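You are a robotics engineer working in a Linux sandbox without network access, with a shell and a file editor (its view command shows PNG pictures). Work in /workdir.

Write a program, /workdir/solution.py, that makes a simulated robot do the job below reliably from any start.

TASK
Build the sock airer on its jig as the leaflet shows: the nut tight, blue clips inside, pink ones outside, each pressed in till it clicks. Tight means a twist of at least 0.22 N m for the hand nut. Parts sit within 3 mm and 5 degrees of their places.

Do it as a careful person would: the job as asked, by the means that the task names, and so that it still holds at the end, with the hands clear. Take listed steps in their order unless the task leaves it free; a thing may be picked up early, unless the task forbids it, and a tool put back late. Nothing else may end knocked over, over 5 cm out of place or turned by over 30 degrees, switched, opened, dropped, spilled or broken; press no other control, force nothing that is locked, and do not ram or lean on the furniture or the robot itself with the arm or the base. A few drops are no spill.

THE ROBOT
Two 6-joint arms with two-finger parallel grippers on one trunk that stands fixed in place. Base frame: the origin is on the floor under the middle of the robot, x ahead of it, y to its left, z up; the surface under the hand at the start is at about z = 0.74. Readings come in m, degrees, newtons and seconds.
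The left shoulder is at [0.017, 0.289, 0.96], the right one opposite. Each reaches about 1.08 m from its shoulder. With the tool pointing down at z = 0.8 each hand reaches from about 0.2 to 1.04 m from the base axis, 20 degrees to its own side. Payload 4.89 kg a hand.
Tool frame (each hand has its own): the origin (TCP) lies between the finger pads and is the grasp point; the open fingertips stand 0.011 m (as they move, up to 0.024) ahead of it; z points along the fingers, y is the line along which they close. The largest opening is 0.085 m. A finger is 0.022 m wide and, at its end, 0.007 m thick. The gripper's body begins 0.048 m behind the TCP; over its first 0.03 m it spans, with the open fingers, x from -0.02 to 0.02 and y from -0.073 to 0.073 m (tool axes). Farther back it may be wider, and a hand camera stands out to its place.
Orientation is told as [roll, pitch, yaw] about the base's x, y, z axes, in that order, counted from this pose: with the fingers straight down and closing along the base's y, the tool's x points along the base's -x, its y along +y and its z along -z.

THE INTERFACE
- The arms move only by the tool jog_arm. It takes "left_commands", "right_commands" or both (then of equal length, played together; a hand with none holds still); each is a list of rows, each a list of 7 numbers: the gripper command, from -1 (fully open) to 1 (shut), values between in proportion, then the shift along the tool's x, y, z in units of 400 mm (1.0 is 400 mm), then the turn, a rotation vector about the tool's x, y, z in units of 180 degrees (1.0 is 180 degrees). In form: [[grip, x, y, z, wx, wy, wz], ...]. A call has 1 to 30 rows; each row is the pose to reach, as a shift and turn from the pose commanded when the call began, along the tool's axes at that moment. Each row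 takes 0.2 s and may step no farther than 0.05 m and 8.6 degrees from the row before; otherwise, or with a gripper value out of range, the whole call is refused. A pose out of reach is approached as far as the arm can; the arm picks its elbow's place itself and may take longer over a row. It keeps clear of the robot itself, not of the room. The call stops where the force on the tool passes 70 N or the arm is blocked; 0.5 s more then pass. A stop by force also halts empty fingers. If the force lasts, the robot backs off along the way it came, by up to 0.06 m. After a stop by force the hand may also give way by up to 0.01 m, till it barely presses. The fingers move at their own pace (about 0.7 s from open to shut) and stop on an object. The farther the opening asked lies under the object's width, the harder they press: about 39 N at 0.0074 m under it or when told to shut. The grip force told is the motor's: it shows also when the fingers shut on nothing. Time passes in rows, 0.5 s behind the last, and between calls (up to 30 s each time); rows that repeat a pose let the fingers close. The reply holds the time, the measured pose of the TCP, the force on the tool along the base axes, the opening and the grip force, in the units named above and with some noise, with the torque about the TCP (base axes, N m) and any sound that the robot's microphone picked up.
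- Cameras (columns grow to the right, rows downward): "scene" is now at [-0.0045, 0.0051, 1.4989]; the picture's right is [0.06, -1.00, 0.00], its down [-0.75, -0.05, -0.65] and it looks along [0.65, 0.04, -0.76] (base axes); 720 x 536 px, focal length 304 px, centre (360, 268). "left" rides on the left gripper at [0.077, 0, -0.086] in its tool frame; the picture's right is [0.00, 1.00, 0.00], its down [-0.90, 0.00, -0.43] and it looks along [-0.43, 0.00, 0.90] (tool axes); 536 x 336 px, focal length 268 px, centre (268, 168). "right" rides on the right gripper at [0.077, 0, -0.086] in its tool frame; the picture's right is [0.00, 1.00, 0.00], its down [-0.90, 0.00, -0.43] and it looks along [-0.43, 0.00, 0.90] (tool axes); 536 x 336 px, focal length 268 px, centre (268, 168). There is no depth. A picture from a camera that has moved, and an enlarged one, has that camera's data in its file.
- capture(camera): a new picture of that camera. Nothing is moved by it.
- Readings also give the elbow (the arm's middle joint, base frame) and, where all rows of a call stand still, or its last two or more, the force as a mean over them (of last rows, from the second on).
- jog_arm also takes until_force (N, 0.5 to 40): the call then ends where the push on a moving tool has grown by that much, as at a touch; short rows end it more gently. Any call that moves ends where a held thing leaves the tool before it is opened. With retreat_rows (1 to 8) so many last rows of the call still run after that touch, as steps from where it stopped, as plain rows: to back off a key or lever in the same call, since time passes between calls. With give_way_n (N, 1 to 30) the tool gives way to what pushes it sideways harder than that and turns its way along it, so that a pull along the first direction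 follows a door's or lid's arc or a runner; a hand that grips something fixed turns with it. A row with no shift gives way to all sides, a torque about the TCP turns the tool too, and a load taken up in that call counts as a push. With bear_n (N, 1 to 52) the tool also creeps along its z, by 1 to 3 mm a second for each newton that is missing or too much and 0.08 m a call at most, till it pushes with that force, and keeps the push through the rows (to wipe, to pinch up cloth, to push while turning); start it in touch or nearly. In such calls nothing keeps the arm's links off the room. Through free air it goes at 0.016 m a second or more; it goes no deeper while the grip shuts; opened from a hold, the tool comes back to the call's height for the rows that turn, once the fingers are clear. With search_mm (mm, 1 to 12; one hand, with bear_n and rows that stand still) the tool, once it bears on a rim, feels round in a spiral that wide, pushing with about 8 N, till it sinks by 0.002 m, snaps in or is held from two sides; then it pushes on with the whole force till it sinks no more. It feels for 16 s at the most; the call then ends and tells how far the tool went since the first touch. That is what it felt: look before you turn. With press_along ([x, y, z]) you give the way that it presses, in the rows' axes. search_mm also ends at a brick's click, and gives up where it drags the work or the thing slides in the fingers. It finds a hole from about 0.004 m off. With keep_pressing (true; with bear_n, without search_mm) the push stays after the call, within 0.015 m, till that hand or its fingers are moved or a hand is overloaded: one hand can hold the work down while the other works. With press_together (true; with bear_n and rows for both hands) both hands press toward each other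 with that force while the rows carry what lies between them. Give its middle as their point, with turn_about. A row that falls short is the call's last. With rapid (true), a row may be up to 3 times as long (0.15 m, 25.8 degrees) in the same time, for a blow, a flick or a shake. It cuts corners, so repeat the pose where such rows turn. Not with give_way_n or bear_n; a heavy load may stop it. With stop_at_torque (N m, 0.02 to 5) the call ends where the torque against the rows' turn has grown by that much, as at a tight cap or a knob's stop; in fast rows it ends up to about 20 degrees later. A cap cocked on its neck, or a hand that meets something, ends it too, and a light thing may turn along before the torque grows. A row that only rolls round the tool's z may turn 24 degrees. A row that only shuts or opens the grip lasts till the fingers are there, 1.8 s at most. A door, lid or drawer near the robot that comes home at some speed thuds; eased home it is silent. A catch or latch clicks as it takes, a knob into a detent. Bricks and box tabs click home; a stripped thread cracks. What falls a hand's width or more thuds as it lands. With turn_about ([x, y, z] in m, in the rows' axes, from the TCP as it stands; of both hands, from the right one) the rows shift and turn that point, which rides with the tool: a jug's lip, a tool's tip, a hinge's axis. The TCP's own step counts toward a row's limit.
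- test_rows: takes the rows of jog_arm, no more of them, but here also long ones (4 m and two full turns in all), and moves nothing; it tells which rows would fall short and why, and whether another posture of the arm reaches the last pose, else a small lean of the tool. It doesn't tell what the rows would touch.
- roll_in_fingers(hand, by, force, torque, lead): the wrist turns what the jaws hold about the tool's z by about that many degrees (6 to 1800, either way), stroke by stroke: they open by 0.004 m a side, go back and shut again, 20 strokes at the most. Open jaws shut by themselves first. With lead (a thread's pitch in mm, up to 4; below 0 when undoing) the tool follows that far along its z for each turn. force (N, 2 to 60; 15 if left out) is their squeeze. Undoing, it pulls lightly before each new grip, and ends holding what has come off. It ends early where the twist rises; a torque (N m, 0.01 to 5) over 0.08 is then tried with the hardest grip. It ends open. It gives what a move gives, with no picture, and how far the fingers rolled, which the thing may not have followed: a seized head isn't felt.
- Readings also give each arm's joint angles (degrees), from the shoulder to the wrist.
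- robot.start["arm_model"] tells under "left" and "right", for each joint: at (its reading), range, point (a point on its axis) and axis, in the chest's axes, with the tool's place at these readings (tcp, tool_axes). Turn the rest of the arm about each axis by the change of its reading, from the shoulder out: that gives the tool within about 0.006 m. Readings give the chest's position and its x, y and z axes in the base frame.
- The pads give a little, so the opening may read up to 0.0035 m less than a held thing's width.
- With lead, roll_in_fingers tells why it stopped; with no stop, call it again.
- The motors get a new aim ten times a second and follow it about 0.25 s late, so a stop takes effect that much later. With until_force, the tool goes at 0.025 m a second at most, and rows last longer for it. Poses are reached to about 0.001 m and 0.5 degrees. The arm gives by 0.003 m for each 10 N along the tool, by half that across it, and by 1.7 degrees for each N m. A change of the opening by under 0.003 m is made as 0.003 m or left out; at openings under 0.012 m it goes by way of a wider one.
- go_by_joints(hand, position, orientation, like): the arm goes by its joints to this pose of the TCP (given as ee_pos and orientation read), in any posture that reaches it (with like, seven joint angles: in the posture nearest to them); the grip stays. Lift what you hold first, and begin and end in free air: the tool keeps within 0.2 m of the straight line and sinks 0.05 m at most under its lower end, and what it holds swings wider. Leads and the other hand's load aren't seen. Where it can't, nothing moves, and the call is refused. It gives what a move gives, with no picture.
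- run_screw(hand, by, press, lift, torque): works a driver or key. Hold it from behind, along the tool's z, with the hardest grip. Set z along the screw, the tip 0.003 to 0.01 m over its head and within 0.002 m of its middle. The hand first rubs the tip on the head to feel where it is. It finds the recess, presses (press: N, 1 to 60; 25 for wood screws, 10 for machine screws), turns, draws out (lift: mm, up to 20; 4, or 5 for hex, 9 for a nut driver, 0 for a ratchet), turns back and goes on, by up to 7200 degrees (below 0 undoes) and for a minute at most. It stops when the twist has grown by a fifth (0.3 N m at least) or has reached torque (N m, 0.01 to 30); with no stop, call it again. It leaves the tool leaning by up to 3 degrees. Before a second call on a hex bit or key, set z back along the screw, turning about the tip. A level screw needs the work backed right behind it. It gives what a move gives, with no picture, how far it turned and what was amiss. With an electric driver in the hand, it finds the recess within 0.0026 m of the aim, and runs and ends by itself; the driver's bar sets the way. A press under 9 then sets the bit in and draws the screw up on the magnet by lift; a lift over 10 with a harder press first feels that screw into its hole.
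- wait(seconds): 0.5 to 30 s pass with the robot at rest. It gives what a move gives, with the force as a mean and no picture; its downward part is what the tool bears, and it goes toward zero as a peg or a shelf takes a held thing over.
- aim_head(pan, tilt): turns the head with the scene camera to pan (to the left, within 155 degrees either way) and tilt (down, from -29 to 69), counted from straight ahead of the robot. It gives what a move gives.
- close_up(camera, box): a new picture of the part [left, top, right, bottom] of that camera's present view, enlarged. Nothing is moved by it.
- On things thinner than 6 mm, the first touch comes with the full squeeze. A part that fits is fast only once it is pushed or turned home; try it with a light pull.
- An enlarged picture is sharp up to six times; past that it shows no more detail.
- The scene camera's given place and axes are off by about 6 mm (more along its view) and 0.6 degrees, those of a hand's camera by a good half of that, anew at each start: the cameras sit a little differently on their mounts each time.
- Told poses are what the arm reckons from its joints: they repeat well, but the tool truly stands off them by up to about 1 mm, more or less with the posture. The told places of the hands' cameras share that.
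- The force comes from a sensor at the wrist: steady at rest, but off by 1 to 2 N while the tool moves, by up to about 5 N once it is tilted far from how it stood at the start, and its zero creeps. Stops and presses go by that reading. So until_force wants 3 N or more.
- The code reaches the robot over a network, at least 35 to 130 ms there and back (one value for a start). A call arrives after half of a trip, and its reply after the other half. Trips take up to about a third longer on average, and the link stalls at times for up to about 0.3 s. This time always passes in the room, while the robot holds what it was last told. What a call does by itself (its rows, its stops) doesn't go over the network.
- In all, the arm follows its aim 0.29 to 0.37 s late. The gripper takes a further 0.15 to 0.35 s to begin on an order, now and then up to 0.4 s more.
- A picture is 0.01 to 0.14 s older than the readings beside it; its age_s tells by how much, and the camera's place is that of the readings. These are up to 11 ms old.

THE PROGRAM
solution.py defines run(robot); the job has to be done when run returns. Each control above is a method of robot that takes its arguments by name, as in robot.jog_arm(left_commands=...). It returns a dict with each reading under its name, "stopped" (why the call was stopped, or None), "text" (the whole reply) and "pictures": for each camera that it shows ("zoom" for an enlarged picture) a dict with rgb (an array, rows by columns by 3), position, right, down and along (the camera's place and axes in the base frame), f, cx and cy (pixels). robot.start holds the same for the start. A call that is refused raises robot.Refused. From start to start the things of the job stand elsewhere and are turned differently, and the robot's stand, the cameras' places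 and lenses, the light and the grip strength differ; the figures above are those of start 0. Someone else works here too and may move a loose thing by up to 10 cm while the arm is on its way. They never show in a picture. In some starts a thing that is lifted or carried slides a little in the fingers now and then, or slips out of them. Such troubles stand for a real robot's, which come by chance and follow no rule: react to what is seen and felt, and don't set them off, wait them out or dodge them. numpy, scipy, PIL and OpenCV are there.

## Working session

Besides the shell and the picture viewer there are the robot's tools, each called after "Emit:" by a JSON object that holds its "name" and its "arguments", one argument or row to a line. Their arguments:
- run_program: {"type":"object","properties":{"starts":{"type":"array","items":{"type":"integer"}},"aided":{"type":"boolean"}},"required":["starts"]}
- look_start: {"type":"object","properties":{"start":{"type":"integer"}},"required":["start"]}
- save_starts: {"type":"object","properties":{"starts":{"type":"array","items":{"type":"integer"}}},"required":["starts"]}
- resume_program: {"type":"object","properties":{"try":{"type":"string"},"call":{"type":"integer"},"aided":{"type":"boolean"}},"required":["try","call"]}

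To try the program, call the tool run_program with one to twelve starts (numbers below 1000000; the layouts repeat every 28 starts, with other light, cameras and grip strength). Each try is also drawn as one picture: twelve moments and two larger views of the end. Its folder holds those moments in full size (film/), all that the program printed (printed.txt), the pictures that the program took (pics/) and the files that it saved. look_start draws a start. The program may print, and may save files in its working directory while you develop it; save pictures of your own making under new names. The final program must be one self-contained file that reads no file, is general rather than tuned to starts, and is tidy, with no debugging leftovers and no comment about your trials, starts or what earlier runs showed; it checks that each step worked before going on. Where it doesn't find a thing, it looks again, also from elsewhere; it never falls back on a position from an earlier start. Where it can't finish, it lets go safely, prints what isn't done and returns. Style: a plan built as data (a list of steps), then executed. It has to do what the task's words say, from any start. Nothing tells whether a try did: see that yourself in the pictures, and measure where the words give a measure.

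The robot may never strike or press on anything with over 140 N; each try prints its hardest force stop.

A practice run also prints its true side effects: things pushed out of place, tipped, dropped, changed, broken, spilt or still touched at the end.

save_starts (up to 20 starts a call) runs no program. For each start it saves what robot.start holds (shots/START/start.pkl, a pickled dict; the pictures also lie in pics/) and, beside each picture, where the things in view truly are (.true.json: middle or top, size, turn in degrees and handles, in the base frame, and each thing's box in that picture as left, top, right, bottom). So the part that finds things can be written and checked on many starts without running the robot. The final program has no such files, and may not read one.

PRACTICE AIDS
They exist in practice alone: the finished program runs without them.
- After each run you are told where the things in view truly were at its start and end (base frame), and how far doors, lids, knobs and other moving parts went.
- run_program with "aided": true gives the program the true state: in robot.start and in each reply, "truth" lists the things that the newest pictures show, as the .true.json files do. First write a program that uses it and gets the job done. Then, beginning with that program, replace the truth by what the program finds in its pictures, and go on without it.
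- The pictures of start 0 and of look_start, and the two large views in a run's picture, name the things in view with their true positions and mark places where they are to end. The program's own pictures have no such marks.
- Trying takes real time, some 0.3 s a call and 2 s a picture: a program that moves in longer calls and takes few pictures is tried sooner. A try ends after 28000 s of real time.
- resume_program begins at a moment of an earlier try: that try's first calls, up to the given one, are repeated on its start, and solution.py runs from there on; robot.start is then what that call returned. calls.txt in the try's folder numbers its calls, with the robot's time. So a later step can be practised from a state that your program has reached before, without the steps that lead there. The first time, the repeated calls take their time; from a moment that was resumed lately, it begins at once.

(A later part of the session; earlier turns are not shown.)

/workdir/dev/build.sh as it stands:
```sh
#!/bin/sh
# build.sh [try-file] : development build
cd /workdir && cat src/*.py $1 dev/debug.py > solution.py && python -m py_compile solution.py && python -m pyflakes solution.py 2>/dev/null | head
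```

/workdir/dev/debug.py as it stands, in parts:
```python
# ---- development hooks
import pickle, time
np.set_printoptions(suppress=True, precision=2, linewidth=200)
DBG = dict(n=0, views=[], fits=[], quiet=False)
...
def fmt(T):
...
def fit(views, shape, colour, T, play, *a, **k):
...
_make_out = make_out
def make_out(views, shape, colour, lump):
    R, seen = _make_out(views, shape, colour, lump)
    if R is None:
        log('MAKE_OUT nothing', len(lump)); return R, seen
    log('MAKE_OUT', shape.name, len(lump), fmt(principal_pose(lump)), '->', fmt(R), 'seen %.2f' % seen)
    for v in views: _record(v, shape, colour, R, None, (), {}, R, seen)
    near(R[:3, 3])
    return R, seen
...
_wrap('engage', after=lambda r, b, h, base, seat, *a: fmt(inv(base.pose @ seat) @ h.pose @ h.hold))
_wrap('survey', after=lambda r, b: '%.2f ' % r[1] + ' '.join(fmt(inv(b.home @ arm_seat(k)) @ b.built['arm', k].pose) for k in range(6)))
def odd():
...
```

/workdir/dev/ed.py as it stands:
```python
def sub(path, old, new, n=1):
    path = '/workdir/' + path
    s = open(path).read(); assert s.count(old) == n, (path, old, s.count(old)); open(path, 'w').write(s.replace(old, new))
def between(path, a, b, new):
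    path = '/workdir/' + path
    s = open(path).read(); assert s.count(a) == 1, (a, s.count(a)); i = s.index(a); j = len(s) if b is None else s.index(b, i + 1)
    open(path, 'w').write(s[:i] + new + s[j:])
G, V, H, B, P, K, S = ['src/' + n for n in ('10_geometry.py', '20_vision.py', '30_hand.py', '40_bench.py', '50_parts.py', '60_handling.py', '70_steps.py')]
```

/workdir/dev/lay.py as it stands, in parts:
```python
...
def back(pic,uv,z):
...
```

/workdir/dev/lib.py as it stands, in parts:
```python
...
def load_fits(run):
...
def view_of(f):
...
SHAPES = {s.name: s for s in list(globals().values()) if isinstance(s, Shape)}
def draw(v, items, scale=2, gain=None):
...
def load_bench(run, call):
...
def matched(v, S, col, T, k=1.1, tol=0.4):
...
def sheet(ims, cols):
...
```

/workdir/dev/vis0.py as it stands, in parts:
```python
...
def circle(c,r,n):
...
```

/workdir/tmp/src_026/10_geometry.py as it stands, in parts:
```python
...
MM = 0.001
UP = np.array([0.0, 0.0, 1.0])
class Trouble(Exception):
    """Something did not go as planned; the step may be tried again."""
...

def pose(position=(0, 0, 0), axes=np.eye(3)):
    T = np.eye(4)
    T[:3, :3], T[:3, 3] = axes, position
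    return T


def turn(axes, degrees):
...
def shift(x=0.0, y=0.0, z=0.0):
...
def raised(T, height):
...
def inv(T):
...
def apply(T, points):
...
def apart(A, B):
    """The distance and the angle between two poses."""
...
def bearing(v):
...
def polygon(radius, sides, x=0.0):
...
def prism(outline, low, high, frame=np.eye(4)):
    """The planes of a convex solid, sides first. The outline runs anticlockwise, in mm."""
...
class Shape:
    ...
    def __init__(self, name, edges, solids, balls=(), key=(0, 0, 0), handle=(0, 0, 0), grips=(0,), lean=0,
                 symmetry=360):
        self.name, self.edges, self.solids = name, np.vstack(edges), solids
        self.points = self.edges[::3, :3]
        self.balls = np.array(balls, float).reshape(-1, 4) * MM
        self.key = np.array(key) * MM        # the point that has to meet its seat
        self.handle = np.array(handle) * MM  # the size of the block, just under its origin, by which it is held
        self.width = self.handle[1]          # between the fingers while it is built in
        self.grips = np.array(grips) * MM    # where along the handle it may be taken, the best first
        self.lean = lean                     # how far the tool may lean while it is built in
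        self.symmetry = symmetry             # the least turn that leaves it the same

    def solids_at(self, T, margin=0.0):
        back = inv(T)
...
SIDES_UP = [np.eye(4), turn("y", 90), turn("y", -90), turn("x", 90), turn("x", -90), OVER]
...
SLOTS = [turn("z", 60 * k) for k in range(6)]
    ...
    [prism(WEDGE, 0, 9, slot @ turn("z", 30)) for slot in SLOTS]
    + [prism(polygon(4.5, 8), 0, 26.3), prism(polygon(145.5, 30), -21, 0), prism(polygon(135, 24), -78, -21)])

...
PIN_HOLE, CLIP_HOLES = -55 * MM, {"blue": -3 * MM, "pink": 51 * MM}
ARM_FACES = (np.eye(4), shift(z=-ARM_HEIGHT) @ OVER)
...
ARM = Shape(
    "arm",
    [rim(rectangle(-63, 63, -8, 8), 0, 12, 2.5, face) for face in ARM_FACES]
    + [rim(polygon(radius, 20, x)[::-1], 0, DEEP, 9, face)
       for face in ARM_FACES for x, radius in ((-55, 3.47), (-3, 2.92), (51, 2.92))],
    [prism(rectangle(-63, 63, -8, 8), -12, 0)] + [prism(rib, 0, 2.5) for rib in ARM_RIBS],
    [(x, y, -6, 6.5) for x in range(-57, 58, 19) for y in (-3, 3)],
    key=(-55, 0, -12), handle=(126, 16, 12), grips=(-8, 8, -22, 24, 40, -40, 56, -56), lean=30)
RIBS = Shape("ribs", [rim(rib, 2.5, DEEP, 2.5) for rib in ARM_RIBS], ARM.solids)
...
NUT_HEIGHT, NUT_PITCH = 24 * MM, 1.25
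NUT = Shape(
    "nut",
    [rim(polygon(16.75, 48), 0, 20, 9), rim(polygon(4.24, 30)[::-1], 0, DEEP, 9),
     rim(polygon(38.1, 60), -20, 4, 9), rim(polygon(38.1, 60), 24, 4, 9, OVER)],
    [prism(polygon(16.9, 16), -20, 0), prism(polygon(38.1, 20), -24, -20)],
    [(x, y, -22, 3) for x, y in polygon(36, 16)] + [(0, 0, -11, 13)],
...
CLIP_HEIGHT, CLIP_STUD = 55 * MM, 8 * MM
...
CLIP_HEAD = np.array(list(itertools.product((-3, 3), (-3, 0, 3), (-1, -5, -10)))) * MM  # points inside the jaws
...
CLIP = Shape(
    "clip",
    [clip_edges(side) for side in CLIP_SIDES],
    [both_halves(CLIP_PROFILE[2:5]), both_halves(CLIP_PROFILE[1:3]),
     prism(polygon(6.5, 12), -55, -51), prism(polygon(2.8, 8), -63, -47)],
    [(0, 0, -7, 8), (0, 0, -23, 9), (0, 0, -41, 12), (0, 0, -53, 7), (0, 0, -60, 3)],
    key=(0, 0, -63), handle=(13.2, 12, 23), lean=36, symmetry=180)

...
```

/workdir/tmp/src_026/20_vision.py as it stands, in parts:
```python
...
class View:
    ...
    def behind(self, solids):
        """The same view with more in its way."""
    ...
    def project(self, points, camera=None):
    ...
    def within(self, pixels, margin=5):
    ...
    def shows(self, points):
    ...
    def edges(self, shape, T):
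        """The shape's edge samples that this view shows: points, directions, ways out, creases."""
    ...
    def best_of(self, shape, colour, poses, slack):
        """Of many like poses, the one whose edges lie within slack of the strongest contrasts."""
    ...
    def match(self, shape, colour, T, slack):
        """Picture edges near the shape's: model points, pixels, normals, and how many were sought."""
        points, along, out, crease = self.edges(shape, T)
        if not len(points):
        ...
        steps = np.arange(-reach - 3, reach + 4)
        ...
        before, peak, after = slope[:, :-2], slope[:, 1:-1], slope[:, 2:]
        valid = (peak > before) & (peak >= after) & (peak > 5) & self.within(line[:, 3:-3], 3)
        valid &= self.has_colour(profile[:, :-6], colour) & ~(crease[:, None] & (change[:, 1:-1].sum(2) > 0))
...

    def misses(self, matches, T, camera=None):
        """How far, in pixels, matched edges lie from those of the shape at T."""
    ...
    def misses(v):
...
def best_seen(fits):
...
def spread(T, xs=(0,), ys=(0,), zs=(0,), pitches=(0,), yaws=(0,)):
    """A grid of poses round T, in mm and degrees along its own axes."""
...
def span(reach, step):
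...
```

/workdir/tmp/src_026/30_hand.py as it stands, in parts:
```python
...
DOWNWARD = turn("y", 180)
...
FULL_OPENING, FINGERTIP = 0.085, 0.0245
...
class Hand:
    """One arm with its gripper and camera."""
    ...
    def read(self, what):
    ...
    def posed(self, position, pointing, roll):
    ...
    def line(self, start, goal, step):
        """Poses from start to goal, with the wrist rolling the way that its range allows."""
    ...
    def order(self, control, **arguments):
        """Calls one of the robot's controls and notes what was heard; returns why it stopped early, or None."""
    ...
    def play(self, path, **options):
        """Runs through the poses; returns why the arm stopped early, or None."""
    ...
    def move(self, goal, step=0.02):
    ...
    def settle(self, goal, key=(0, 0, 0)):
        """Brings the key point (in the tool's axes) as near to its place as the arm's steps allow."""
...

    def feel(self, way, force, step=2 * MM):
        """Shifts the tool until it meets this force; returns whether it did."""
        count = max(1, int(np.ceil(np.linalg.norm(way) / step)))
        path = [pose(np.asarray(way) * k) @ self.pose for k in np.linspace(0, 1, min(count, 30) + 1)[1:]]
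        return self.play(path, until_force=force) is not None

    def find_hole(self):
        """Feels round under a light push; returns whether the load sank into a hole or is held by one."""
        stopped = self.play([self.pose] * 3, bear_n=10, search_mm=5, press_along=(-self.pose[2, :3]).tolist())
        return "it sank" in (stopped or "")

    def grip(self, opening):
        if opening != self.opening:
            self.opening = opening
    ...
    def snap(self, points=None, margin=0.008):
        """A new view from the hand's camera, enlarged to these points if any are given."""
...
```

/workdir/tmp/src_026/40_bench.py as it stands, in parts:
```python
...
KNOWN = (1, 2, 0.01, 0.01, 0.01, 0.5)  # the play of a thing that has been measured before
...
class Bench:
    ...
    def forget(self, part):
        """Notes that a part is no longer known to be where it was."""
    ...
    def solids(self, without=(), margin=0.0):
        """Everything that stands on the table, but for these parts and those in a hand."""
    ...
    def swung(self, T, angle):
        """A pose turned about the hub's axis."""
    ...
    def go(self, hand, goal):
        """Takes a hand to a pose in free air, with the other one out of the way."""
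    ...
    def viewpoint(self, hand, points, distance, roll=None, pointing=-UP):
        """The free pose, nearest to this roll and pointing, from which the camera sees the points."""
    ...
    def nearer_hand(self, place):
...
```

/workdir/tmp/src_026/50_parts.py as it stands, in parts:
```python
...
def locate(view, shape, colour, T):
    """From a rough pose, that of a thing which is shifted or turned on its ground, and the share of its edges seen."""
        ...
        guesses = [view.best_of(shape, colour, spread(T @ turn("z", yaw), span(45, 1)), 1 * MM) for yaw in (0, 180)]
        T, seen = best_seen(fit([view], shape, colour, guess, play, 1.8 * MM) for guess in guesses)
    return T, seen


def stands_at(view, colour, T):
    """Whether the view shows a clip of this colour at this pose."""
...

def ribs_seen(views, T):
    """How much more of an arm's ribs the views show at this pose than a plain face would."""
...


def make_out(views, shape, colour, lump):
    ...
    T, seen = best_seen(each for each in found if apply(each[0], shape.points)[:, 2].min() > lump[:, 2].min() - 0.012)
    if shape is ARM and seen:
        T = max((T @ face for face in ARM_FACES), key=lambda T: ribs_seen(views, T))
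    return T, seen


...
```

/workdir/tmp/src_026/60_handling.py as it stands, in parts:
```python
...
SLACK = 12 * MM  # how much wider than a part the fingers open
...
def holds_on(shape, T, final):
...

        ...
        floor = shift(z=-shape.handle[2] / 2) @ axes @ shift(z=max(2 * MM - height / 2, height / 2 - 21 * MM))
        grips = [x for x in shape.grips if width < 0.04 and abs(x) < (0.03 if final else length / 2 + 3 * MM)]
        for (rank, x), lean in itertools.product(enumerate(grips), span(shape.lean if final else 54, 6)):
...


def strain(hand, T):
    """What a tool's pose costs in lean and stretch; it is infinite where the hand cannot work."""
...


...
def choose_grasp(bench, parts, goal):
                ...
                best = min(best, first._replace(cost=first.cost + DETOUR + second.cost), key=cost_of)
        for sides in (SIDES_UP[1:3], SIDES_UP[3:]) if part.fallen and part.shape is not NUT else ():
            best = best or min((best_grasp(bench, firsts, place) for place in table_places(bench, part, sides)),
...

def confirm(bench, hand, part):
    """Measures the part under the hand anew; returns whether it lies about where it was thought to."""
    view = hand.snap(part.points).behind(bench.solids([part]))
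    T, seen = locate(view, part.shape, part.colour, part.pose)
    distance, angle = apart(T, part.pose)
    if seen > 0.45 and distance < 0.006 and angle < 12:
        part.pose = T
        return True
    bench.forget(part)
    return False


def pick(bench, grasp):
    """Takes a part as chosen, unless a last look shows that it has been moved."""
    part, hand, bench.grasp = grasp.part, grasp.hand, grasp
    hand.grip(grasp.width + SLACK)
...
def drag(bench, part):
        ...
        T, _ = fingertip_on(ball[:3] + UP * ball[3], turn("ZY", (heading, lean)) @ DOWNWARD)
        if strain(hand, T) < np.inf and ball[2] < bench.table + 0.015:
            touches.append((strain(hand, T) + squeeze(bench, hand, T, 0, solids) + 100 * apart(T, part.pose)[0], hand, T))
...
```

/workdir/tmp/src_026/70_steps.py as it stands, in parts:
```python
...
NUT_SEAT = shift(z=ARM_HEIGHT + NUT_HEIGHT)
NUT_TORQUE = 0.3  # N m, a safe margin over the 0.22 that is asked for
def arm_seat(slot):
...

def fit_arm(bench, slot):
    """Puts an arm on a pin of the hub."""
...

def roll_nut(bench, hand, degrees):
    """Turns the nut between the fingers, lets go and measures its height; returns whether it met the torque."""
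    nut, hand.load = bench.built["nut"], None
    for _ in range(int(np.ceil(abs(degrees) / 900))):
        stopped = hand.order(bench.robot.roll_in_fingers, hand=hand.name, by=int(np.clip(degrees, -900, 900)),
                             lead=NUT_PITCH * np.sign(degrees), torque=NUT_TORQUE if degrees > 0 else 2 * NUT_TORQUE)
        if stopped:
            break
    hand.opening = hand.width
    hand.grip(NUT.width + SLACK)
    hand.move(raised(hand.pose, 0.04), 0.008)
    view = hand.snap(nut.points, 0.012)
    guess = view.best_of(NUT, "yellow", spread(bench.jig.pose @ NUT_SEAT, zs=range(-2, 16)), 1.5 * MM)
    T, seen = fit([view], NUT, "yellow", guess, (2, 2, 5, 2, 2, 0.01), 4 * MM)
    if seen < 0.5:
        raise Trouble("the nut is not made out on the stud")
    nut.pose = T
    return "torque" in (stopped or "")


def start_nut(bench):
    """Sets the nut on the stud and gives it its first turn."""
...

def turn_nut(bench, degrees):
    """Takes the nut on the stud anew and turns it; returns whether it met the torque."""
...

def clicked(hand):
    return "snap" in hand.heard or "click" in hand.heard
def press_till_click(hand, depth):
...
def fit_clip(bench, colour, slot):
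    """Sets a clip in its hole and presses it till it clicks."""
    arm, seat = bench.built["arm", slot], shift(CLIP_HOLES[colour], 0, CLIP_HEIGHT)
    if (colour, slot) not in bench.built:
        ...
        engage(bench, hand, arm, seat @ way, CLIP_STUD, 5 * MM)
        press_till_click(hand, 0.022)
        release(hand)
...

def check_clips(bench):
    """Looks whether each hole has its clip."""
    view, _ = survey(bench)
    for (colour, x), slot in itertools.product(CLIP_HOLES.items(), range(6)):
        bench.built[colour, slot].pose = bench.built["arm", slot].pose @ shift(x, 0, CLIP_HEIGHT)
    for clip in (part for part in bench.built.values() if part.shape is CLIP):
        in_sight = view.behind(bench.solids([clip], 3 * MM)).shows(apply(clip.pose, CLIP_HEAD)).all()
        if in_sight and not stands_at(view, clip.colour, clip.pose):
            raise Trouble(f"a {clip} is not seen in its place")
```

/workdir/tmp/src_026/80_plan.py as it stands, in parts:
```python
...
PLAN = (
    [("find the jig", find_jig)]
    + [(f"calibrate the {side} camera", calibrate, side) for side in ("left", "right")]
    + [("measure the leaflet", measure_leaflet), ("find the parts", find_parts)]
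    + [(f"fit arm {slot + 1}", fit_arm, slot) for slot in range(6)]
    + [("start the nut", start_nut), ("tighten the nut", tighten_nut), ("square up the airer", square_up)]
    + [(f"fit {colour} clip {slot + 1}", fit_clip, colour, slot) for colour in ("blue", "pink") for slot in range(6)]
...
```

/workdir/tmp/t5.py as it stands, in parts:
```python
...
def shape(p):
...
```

View /workdir/tmp/a.png

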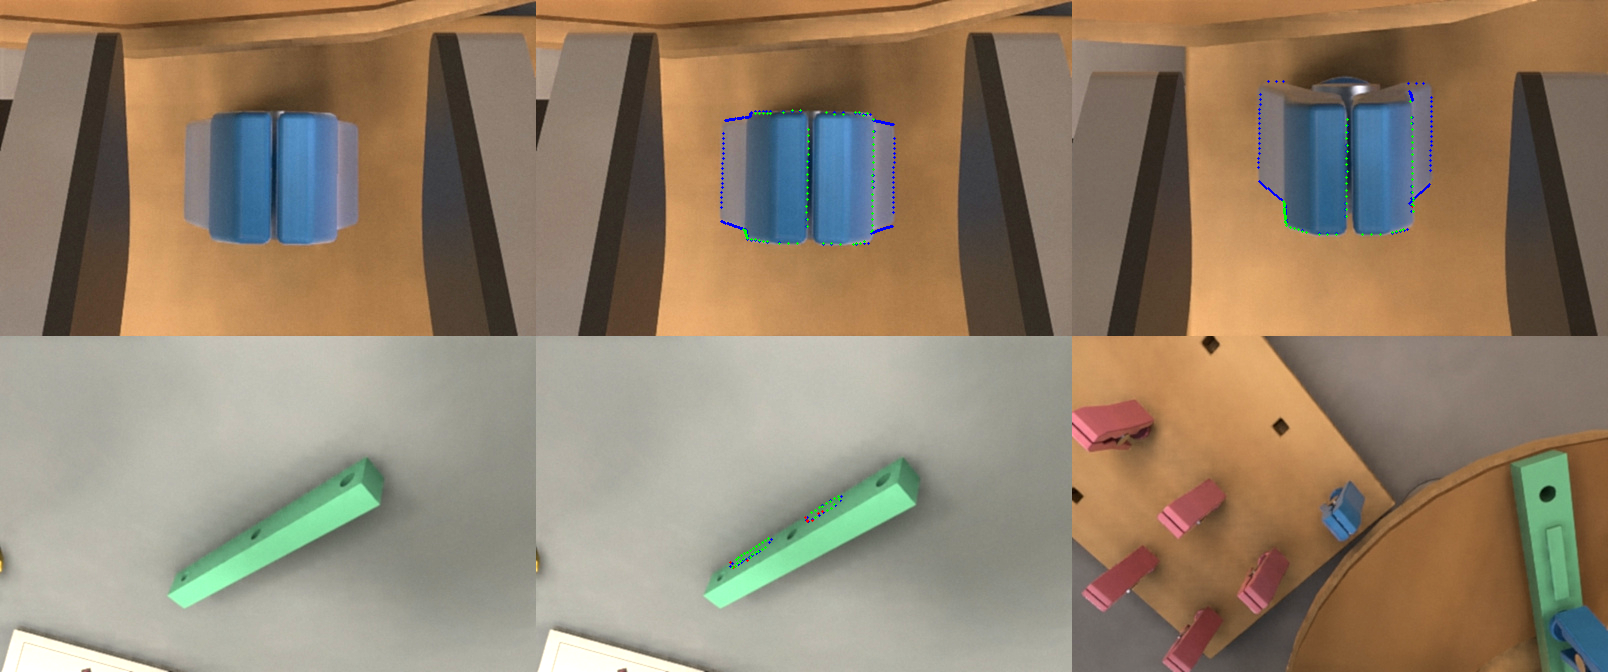

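```bash
cd /workdir && cat > tmp/t.py <<'EOF'
exec(open('/workdir/dev/lib.py').read())
F=load_fits('026_start5'); b=load_bench('026_start5',291)
ims=[]
for n in (145,147,148,149):
    v=view_of(F[n]); im=draw(v,[],1.5)
    for r,z,c in ((144,0,(0,0,255)),(148,-6,(0,255,0)),(148,-20,(255,0,0))):
        P=apply(b.jig.pose,np.c_[polygon(r,240 if n!=145 else 500),np.full(240 if n!=145 else 500,z)]*MM)
        for u in (v.project(P)+.5)*1.5-.5:
            if abs(u).max()<3000: cv2.circle(im,tuple(u.round().astype(int)),1,c,-1)
    ims.append(im)
sheet(ims,2)
EOF
python tmp/t.py
```

```text
(no output)
```

View /workdir/tmp/a.png

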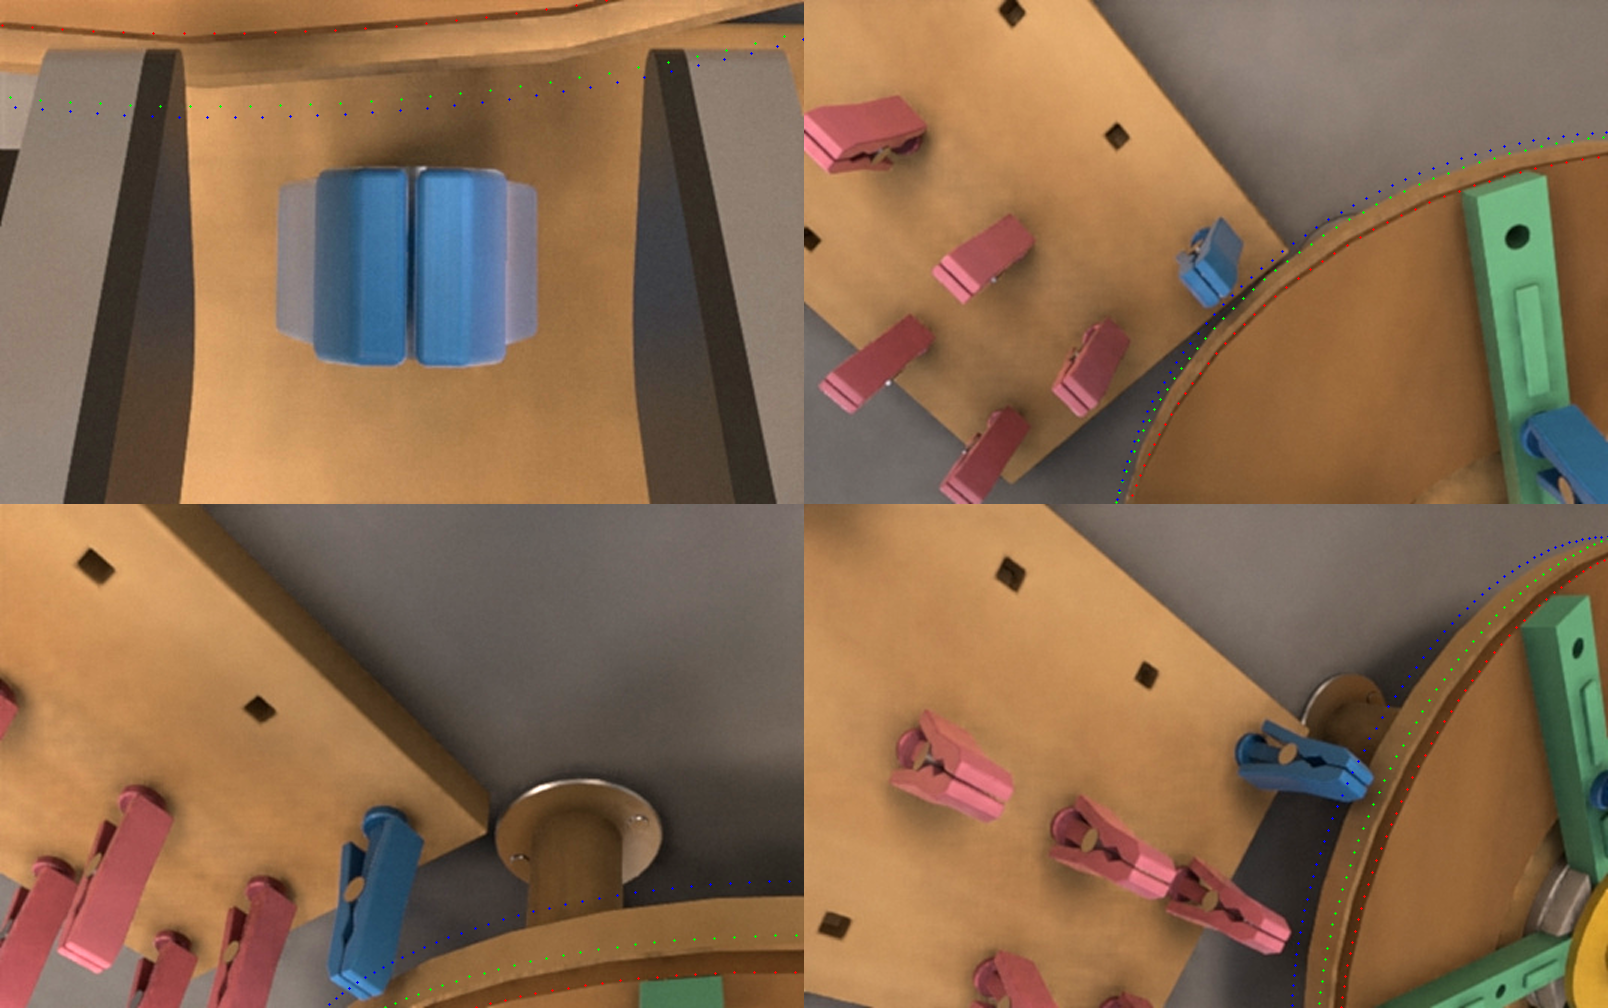

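```bash
cd /workdir && for s in 4 22; do awk '/square up the airer again/,0' runs/026_start$s/log.txt | grep "^  fit" | head -6 | cut -c1-120; done; awk '/square up the airer/,0' runs/026_start11/log.txt | grep "^  fit" | head -6 | cut -c1-120; awk '/CHECKPOINT 474/,0' runs/026_start22/log.txt | grep "^  fit" | head -1 | cut -c1-120
```

```text
  fit 175 arm green [696.2 -138.6 829.3 | 0.00 -0.00 -28.06] seen 1.00 of 23 f 413
  fit 176 arm green [693.8 -58.5 829.3 | 0.00 -0.00 30.33] seen 0.63 of 19 f 413
  fit 177 arm green [621.9 -18.4 829.3 | -0.00 -0.00 93.46] seen 0.63 of 27 f 413
  fit 178 arm green [552.1 -63.2 829.3 | -0.00 -0.00 155.29] seen 0.68 of 19 f 413
  fit 179 arm green [556.2 -143.6 829.3 | -0.00 -0.00 -147.00] seen 1.00 of 21 f 413
  fit 180 arm green [627.7 -180.7 829.3 | -0.00 0.00 -87.44] seen 0.96 of 23 f 413
  fit 180 arm green [696.9 -87.5 830.5 | -0.00 0.00 -27.49] seen 1.00 of 24 f 410
  fit 181 arm green [695.5 -8.1 830.5 | 0.00 0.00 29.40] seen 0.63 of 19 f 410
  fit 182 arm green [624.1 31.9 830.5 | 0.00 0.00 91.49] seen 0.94 of 18 f 410
  fit 183 arm green [553.3 -10.4 830.5 | 0.00 -0.00 153.46] seen 0.63 of 19 f 410
  fit 184 arm green [556.4 -91.7 830.5 | 0.00 0.00 -146.67] seen 0.52 of 23 f 410
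  fit 185 arm green [626.5 -130.8 830.5 | 0.00 0.00 -88.67] seen 1.00 of 22 f 410
  fit 96 arm green [793.0 -7.9 829.9 | 0.00 0.00 32.04] seen 0.57 of 86 f 427
  fit 97 arm green [724.2 29.8 829.9 | 0.00 0.00 90.61] seen 0.57 of 86 f 427
  fit 98 arm green [653.0 -10.4 829.9 | 0.00 -0.00 151.91] seen 0.62 of 89 f 427
  fit 99 arm green [655.6 -91.8 829.9 | -0.00 -0.00 -148.70] seen 0.76 of 54 f 427
  fit 100 arm green [729.6 -130.9 829.9 | -0.00 0.00 -86.85] seen 0.74 of 88 f 427
  fit 101 arm green [796.4 -87.3 829.9 | 0.00 0.00 -27.56] seen 0.85 of 87 f 427
  fit 210 arm green [695.2 -90.6 830.5 | -0.00 0.00 -31.48] seen 0.63 of 19 f 410
```

```bash
cd /workdir && cat > tmp/t.py <<'EOF'
exec(open('/workdir/dev/lib.py').read())
F=load_fits('026_start4'); G=load_fits('026_start11')
ims=[draw(view_of(F[175]),[],1.5),matched(view_of(G[96]),ARM,'green',G[96]['R'],1.5)]
sheet(ims,2)
EOF
python tmp/t.py
```

```text
(no output)
```

View /workdir/tmp/a.png

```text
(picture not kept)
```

```bash
cd /workdir && cat > tmp/e.py <<'EOF'
import sys; sys.path.insert(0,'dev')
from ed import *
# jig, clip grips, rests
sub(G, "prism(polygon(145.5, 30), -21, 0), prism(polygon(135, 24), -78, -21)", "prism(polygon(148, 36), -20, 0), prism(polygon(127, 24), -78, -20)")
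sub(G, """                 symmetry=360):""", """                 symmetry=360, rests=()):""")
sub(G, """        self.symmetry = symmetry             # the least turn that leaves it the same
""", """        self.symmetry = symmetry             # the least turn that leaves it the same
        self.rests = rests                   # groups of sides that may be up while it is righted, the best first
""")
sub(G, "grips=(-8, 8, -22, 24, 40, -40, 56, -56), lean=30)", "grips=(-8, 8, -22, 24, 40, -40, 56, -56), lean=30,\n    rests=(SIDES_UP[1:3], SIDES_UP[3:]))")
sub(G, "handle=(13.2, 12, 23), lean=36, symmetry=180)", "handle=(13.2, 12, 47), grips=(0, -4, 4, -12, 12, -20, 20), lean=36, symmetry=180,\n    rests=(SIDES_UP[1:5],))")
# edges must stand out from smooth shading
sub(V, "valid = (peak > before) & (peak >= after) & (peak > 5) & self.within(line[:, 3:-3], 3)",
       "valid = (peak > before) & (peak >= after) & (peak > 4 + slope.min(1)[:, None]) & self.within(line[:, 3:-3], 3)")
# feel
between(H, "    def feel(self", "    def find_hole", '''    def feel(self, way, force, step=2 * MM):
        """Shifts the tool until it meets this force, and leaves it unloaded; returns whether it met anything."""
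        count = max(1, int(np.ceil(np.linalg.norm(way) / step)))
        path = [pose(np.asarray(way) * k) @ self.pose for k in np.linspace(0, 1, min(count, 30) + 1)[1:]]
        if self.play(path, until_force=force):
            return True
        give = (self.pose - path[-1])[:3, 3]
        if np.linalg.norm(give) < 3 * MM:
            return False
        self.play([pose(give) @ self.pose] * 2)
        return True

''')
# ribs
between(P, "def ribs_seen", "def make_out", '''def ribbed_face(views, T):
    """The pose of an arm that lies at T or the other way up, told by its ribs where they show clear of its outline."""
    def ribs_seen(view, face):
        def clear(points):
            pixels, outline = (view.project(apply(face, each)) for each in (points, ARM.edges[:, :3]))
            return (np.linalg.norm(pixels[:, None] - outline, axis=2) > 4).all(1)

        found = view.match(RIBS, "green", face, 0.3 * MM)
        near = np.abs(view.misses(found, face)) < 1.5
        return clear(found[0][near]).sum() - 0.2 * clear(view.edges(RIBS, face)[0]).sum()

    return max((T @ face for face in ARM_FACES), key=lambda face: sum(ribs_seen(view, face) for view in views))


''')
sub(P, """    if shape is ARM and seen:
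        T = max((T @ face for face in ARM_FACES), key=lambda T: ribs_seen(views, T))
    return T, seen
""", """    return ribbed_face(views, T) if shape is ARM and seen else T, seen
""")
sub(P, """        T, seen = best_seen(fit([view], shape, colour, guess, play, 1.8 * MM) for guess in guesses)
    return T, seen
""", """        T, seen = best_seen(fit([view], shape, colour, guess, play, 1.8 * MM) for guess in guesses)
    if shape is CLIP and 0.2 < seen < 0.6:  # sides that are seen at a graze mirror the ground
        T, seen = fit([view], shape, None, T, play, 1.8 * MM)
    return T, seen
""")
between(K, "def confirm", "def pick", '''def confirm(bench, hand, part):
    """Measures the part under the hand anew; returns whether it lies about as it was thought to."""
    view = hand.snap(part.points).behind(bench.solids([part]))
    T, seen = locate(view, part.shape, part.colour, part.pose)
    distance, angle = apart(T, part.pose)
    if seen < 0.45 or distance > 0.006 or angle > 12:
        bench.forget(part)
        return False
    part.pose = ribbed_face([view], T) if part.shape is ARM else T
    upturned = apart(part.pose, T)[1] > 90
    part.fallen = part.fallen or upturned
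    return not upturned


''')
between(K, "        grips = [x for x in shape.grips", "def strain", '''        grips = [x for x in shape.grips if width < 0.04 and abs(x) < (length / 4 if final else length / 2 + 3 * MM)]
        for (rank, x), lean in itertools.product(enumerate(grips), span(shape.lean if final else 54, 6)):
            over = 6 * np.cos(np.radians(lean)) + 11 * abs(np.sin(np.radians(lean)))
            G = floor @ shift(x, 0, over * MM) @ turn("y", lean) @ DOWNWARD @ shift(z=6 * MM - FINGERTIP)
            across, wide, deep = apply(inv(G), shape.points).T
            extra = (2 * wide[(np.abs(across) < 11 * MM) & (deep < FINGERTIP)] - width).max(initial=0)
            key_unseen, grazing = shape.key[0] * G[0, 0] < 0, max(0, -lean - 18)
            yield 3 * rank + 5 * extra / MM + final * (15 * key_unseen + 3 * grazing), width + extra, G


''')
sub(K, "for sides in (SIDES_UP[1:3], SIDES_UP[3:]) if part.fallen and part.shape is not NUT else ():", "for sides in part.shape.rests if part.fallen else ():")
sub(K, "ball[2] < bench.table + 0.015", "ball[2] < bench.table + 0.035")
# nut, survey, squaring
between(S, "def roll_nut", "def start_nut", '''def roll_nut(bench, hand, degrees):
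    """Turns the nut between the fingers, lets go and measures its height; returns whether it met the torque."""
    nut, hand.load = bench.built["nut"], None
    stopped = hand.order(bench.robot.roll_in_fingers, hand=hand.name, by=degrees, lead=np.copysign(NUT_PITCH, degrees),
                         torque=NUT_TORQUE if degrees > 0 else 2 * NUT_TORQUE)
    hand.opening = hand.width
    hand.grip(NUT.width + SLACK)
    hand.move(raised(hand.pose, 0.04), 0.008)
    view = hand.snap(nut.points, 0.012)
    guess = view.best_of(NUT, "yellow", spread(bench.jig.pose @ NUT_SEAT, zs=range(-2, 16)), 1.5 * MM)
    T, seen = fit([view], NUT, "yellow", guess, (2, 2, 5, 2, 2, 0.01), 4 * MM)
    if seen < 0.5:
        raise Trouble("the nut is not made out on the stud")
    nut.pose = T
    return "torque" in (stopped or "")


''')
between(S, "def turn_nut", "def clicked", '''def reach_knob(bench):
    """Brings the open fingers round the knob of the nut on the stud; returns the hand."""
    foot = bench.built["nut"].pose[2, 3] - NUT.handle[2]
    place = np.r_[bench.jig.pose[:2, 3], foot + FINGERTIP + 3 * MM]
    hand = bench.nearer_hand(bench.home[:3, 3])
    over = hand.posed(place + UP * 0.04, -UP, 0)
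    hand.grip(NUT.width + SLACK)
    bench.go(hand, over)
    hand.settle(over)
    hand.feel(-UP * 0.04, 5, 4 * MM)
    return hand


def tighten_nut(bench):
    """Runs the nut down on the arms until it takes the torque; one that sticks on the way is turned back."""
    tight = any(roll_nut(bench, reach_knob(bench), 720) for _ in range(6))
    high = bench.built["nut"].pose[2, 3] - (bench.jig.pose @ NUT_SEAT)[2, 3]
    if tight and high > 2 * MM:
        roll_nut(bench, reach_knob(bench), -360)
    if not tight or high > 2 * MM:
        raise Trouble(f"the nut is {'stuck' if tight else 'loose'}, {high / MM:.0f} mm over the arms")


def survey(bench):
    """Measures each arm from above; returns a view of each and how far the airer is turned from its place."""
    hand = bench.nearer_hand(bench.home[:3, 3])
    bench.go(hand, bench.viewpoint(hand, np.vstack([part.points for part in bench.built.values()]), 0.44))
    hand.grip(FULL_OPENING)
    views, terms, angles = [], [], []
    for slot in range(6):
        arm, *clips = (bench.built[kind, slot] for kind in ("arm", *CLIP_HOLES) if (kind, slot) in bench.built)
        views.append(hand.snap(np.vstack([part.points for part in (arm, *clips)]), 0.012))
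        view = views[-1].behind(bench.solids([arm, bench.jig], 1 * MM))
        guess = view.best_of(ARM, "green", [bench.swung(arm.pose, angle) for angle in span(5, 0.25)], 1 * MM)
        T, seen = fit([view], ARM, "green", guess, KNOWN)
        if seen > 0.5:
            arm.pose = T
            terms.append((1, *SLOTS[slot][:2, 0]))  # a shift of the whole is no turn
            angles.append(bearing(apply(inv(bench.home @ SLOTS[slot]) @ T, (0.03, 0, 0))))
        for clip in clips:
            clip.pose = arm.pose @ clip_seat(clip.colour)
    if len(angles) < 4:
        raise Trouble("the arms are not made out on the jig")
    return views, np.linalg.lstsq(terms, angles, rcond=None)[0][0]


def square_up(bench):
    """The hub has some play in the jig: eases the airer round by the knob until it stands as the hub was found."""
    _, angle = survey(bench)
    for _ in range(3):
        if abs(angle) < 0.35:
            return
        hand = reach_knob(bench)
        hand.grip(NUT.width - 2 * MM)
        hand.play([hand.pose @ turn("z", angle * k) for k in (0.5, 1, 1)], stop_at_torque=NUT_TORQUE / 3)
        hand.grip(NUT.width + SLACK)
        hand.move(raised(hand.pose, 0.06))
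        _, angle = survey(bench)
    if abs(angle) > 0.8:
        raise Trouble(f"the airer stands {angle:.1f} degrees askew")


''')
sub(S, '''def fit_arm(bench, slot):''', '''def clip_seat(colour):
    return shift(CLIP_HOLES[colour], 0, CLIP_HEIGHT)


def fit_arm(bench, slot):''')
sub(S, 'bench.built["arm", slot], shift(CLIP_HOLES[colour], 0, CLIP_HEIGHT)', 'bench.built["arm", slot], clip_seat(colour)')
sub(S, "press_till_click(hand, 0.022)", "press_till_click(hand, 0.028)")
between(S, "def check_clips", None, '''def check_clips(bench):
    """Looks whether each hole has its clip."""
    views, _ = survey(bench)
    for colour, (slot, view) in itertools.product(CLIP_HOLES, enumerate(views)):
        clip = bench.built[colour, slot]
        in_sight = view.behind(bench.solids([clip], 3 * MM)).shows(apply(clip.pose, CLIP_HEAD)).all()
        if in_sight and not stands_at(view, colour, clip.pose):
            raise Trouble(f"a {clip} is not seen in its place")
''')
sub('dev/debug.py', """' '.join(fmt(inv(b.home @ arm_seat(k)) @ b.built['arm', k].pose) for k in range(6)))""",
 """' '.join('(x%.1f y%.1f a%.1f)' % (*(1000 * (apply(inv(b.home @ arm_seat(k)) @ b.built['arm', k].pose, (.051, 0, 0)) - (.051, 0, 0)))[:2], bearing((inv(b.home @ arm_seat(k)) @ b.built['arm', k].pose)[:3, 0])) for k in range(6)))""")
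sub('dev/debug.py', "import pickle, time\n", "import pickle, time, warnings\nwarnings.filterwarnings('ignore', 'Gimbal')\n")
EOF
python tmp/e.py && dev/build.sh && cat > tmp/t.py <<'EOF'
exec(open('/workdir/dev/lib.py').read())
# regression of the edge test on recorded fits
import collections
for run in ('026_start4','026_start12','026_start5'):
    F=load_fits(run); D=collections.defaultdict(list)
    for n,f in F.items():
        if f['play'] is None or f['seen']<0.45 or n%2: continue
        T,seen=fit([view_of(f)],SHAPES[f['shape']],f['colour'],f['T'],f['play'],*f['a'],**f['k'])
        D[f['shape']].append((seen-f['seen'],apart(T,f['R'])[0]*1000))
    print(run,{k:'%d: dseen %.2f/%.2f shift %.2f/%.2f'%(len(v),np.mean(v,0)[0],np.min(v,0)[0],np.median(v,0)[1],np.max(v,0)[1]) for k,v in D.items()})
for n in (145,152,159,166,173):
    f=F[n]; T,s=locate(view_of(f),CLIP,'blue',f['T']); print(n,fmt(T),'%.2f'%s)
F=load_fits('026_start7')
print(fmt(ribbed_face([view_of(F[n]) for n in range(74,79)],F[74]['R'])),[apart(ribbed_face([view_of(F[n])],F[n]['R']),F[n]['R'])[1].round() for n in (35,41,62,79,87,88,91,94)])
EOF
python tmp/t.py; cat dev/plan_test.py | head -40
```

```text
026_start4 {'jig': '11: dseen 0.00/-0.01 shift 0.01/0.01', 'nut': '3: dseen 0.00/0.00 shift 0.01/0.02', 'arm': '77: dseen -0.00/-0.11 shift 0.01/0.19', 'clip': '23: dseen 0.00/-0.02 shift 0.01/0.13'}
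026_start12 {'jig': '11: dseen 0.00/0.00 shift 0.00/0.01', 'arm': '65: dseen -0.00/-0.03 shift 0.00/0.77', 'nut': '5: dseen 0.00/0.00 shift 0.01/0.02', 'clip': '12: dseen 0.00/0.00 shift 0.01/0.02'}
026_start5 {'jig': '11: dseen 0.00/-0.00 shift 0.00/0.01', 'nut': '8: dseen 0.00/-0.01 shift 0.01/0.04', 'arm': '48: dseen -0.00/-0.01 shift 0.00/1.98', 'clip': '8: dseen 0.00/-0.01 shift 0.01/0.71', 'board': '9: dseen -0.00/-0.02 shift 0.01/0.02'}
145 [693.1 -136.1 809.3 | -0.00 -0.01 143.35] 0.99
152 [693.2 -136.1 809.3 | -0.00 -0.01 143.58] 1.00
159 [693.4 -136.1 809.3 | 0.00 -0.01 143.67] 1.00
166 [693.3 -135.7 809.3 | -0.00 -0.00 142.77] 0.96
173 [693.2 -135.9 809.3 | -0.00 -0.01 142.94] 0.99
[912.4 256.7 747.8 | -88.93 0.07 -24.72] [np.float64(0.0), np.float64(0.0), np.float64(0.0), np.float64(180.0), np.float64(180.0), np.float64(180.0), np.float64(180.0), np.float64(180.0)]
import sys,time,types
exec(open('/workdir/dev/lib.py').read())
def make(s):
    st=pickle.load(open(f'/workdir/shots/{s}/start.pkl','rb'))
    b=Bench(types.SimpleNamespace(start=st))
    for h in b.hands:
        h.reading=dict(st); h.reading[h.name+'_ee_pos']=h.rest[:3,3]
    pic=st['pictures']['scene']; v=View(pic,grey_of({"rgb": pic["rgb"][len(pic["rgb"]) // 3:, 180:-180]}))
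    m=spot_jig(v,.818); m[:2]=np.round(m[:2]/.025)*.025
    b.jig=Part(JIG,None,pose(m)@turn('z',30),True); b.parts=[b.jig]
    things={}
    for c in ('scene','left','right'):
        for t in json.load(open(f'/workdir/shots/{s}/pics/000_{c}.true.json'))['things']: things[tuple(t['centre'])]=t
    for t in things.values():
        sh,col,top={'airer arm':(ARM,'green',.752),'hand nut':(NUT,'yellow',.764),'sock clip':(CLIP,'pink',.81)}[t['name']]
        b.parts.append(Part(sh,col,pose((*t['centre'][:2],top))@turn('z',t['yaw'])))
    if not b.loose(NUT,'yellow'): b.parts.append(Part(NUT,'yellow',pose((*(m[:2]+(.24,.09)),.764))))
    b.ground=[p for q in b.parts for p in q.points[:,:2]]
    return b,v
def short(g):
    return '%s%.0f(l%.0f%s)'%(g.hand.name[0],g.cost,180-tilt_of(g.tool),'' if g.final else ' staged') if g else 'NONE'
if __name__=='__main__':
  for s in map(int,sys.argv[1:]):
    b,v=make(s); t=time.time(); out=[]
    for k in range(6):
        goal=b.jig.pose@arm_seat(k); parts=sorted(b.loose(ARM,'green'),key=lambda p:apart(p.pose,goal)[0])
        if not parts: break
        r=choose_grasp(b,parts,goal)
        if cost_of(r)>30: out.append(short(r))
        if not r: out.append(str([fmt(p.pose) for p in parts])); break
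        r.part.pose=goal; r.part.fixed=True
    out.append('nut '+short(choose_grasp(b,b.loose(NUT,'yellow')[:1],b.jig.pose@shift(z=.036))))
    for k in range(6):
        goal=b.jig.pose@arm_seat(k)@shift(.051,0,.055)
        r=choose_grasp(b,sorted(b.loose(CLIP,'pink'),key=lambda p:-apart(p.pose,goal)[0])[:2],goal)
        if cost_of(r)>30: out.append('pink%d '%k+short(r))
    print(s,b.jig.pose[:2,3],' '.join(out),'%.0fs'%(time.time()-t),flush=True)
```

```bash
cd /workdir && cat > dev/drop.py <<'EOF'


# ---- practice only: let go of some parts on the way
_follow = Hand.follow
_DROP = dict(n=0)
def _follow2(self, path):
    if 'rng' not in _DROP:
        _DROP['rng'] = rng = np.random.default_rng(int(abs(np.sum(self.robot.start['pictures']['scene']['position'])) * 1e5) + DROP_SEED)
        _DROP['at'] = set(rng.choice(13, DROP_COUNT, replace=False).tolist())
    if self.load and self.load.shape is CLIP and len(path) > 9 and DBG['bench'].grasp.final:
        _DROP['n'] += 1
        if _DROP['n'] - 1 in _DROP['at']:
            k = int(_DROP['rng'].integers(3, len(path) - 3))
            self.play(path[:k]); self.opening = 0.025; self.play(path[k:k + 3]); self.grip(0)
            raise Trouble('practice drop')
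    _follow(self, path)
Hand.follow = _follow2
DROP_SEED, DROP_COUNT = 1, 3
PLAN.insert([s[0] for s in PLAN].index('start the nut'), ('survey', survey))
EOF
dev/build.sh dev/drop.py
```

```text
(no output)
```

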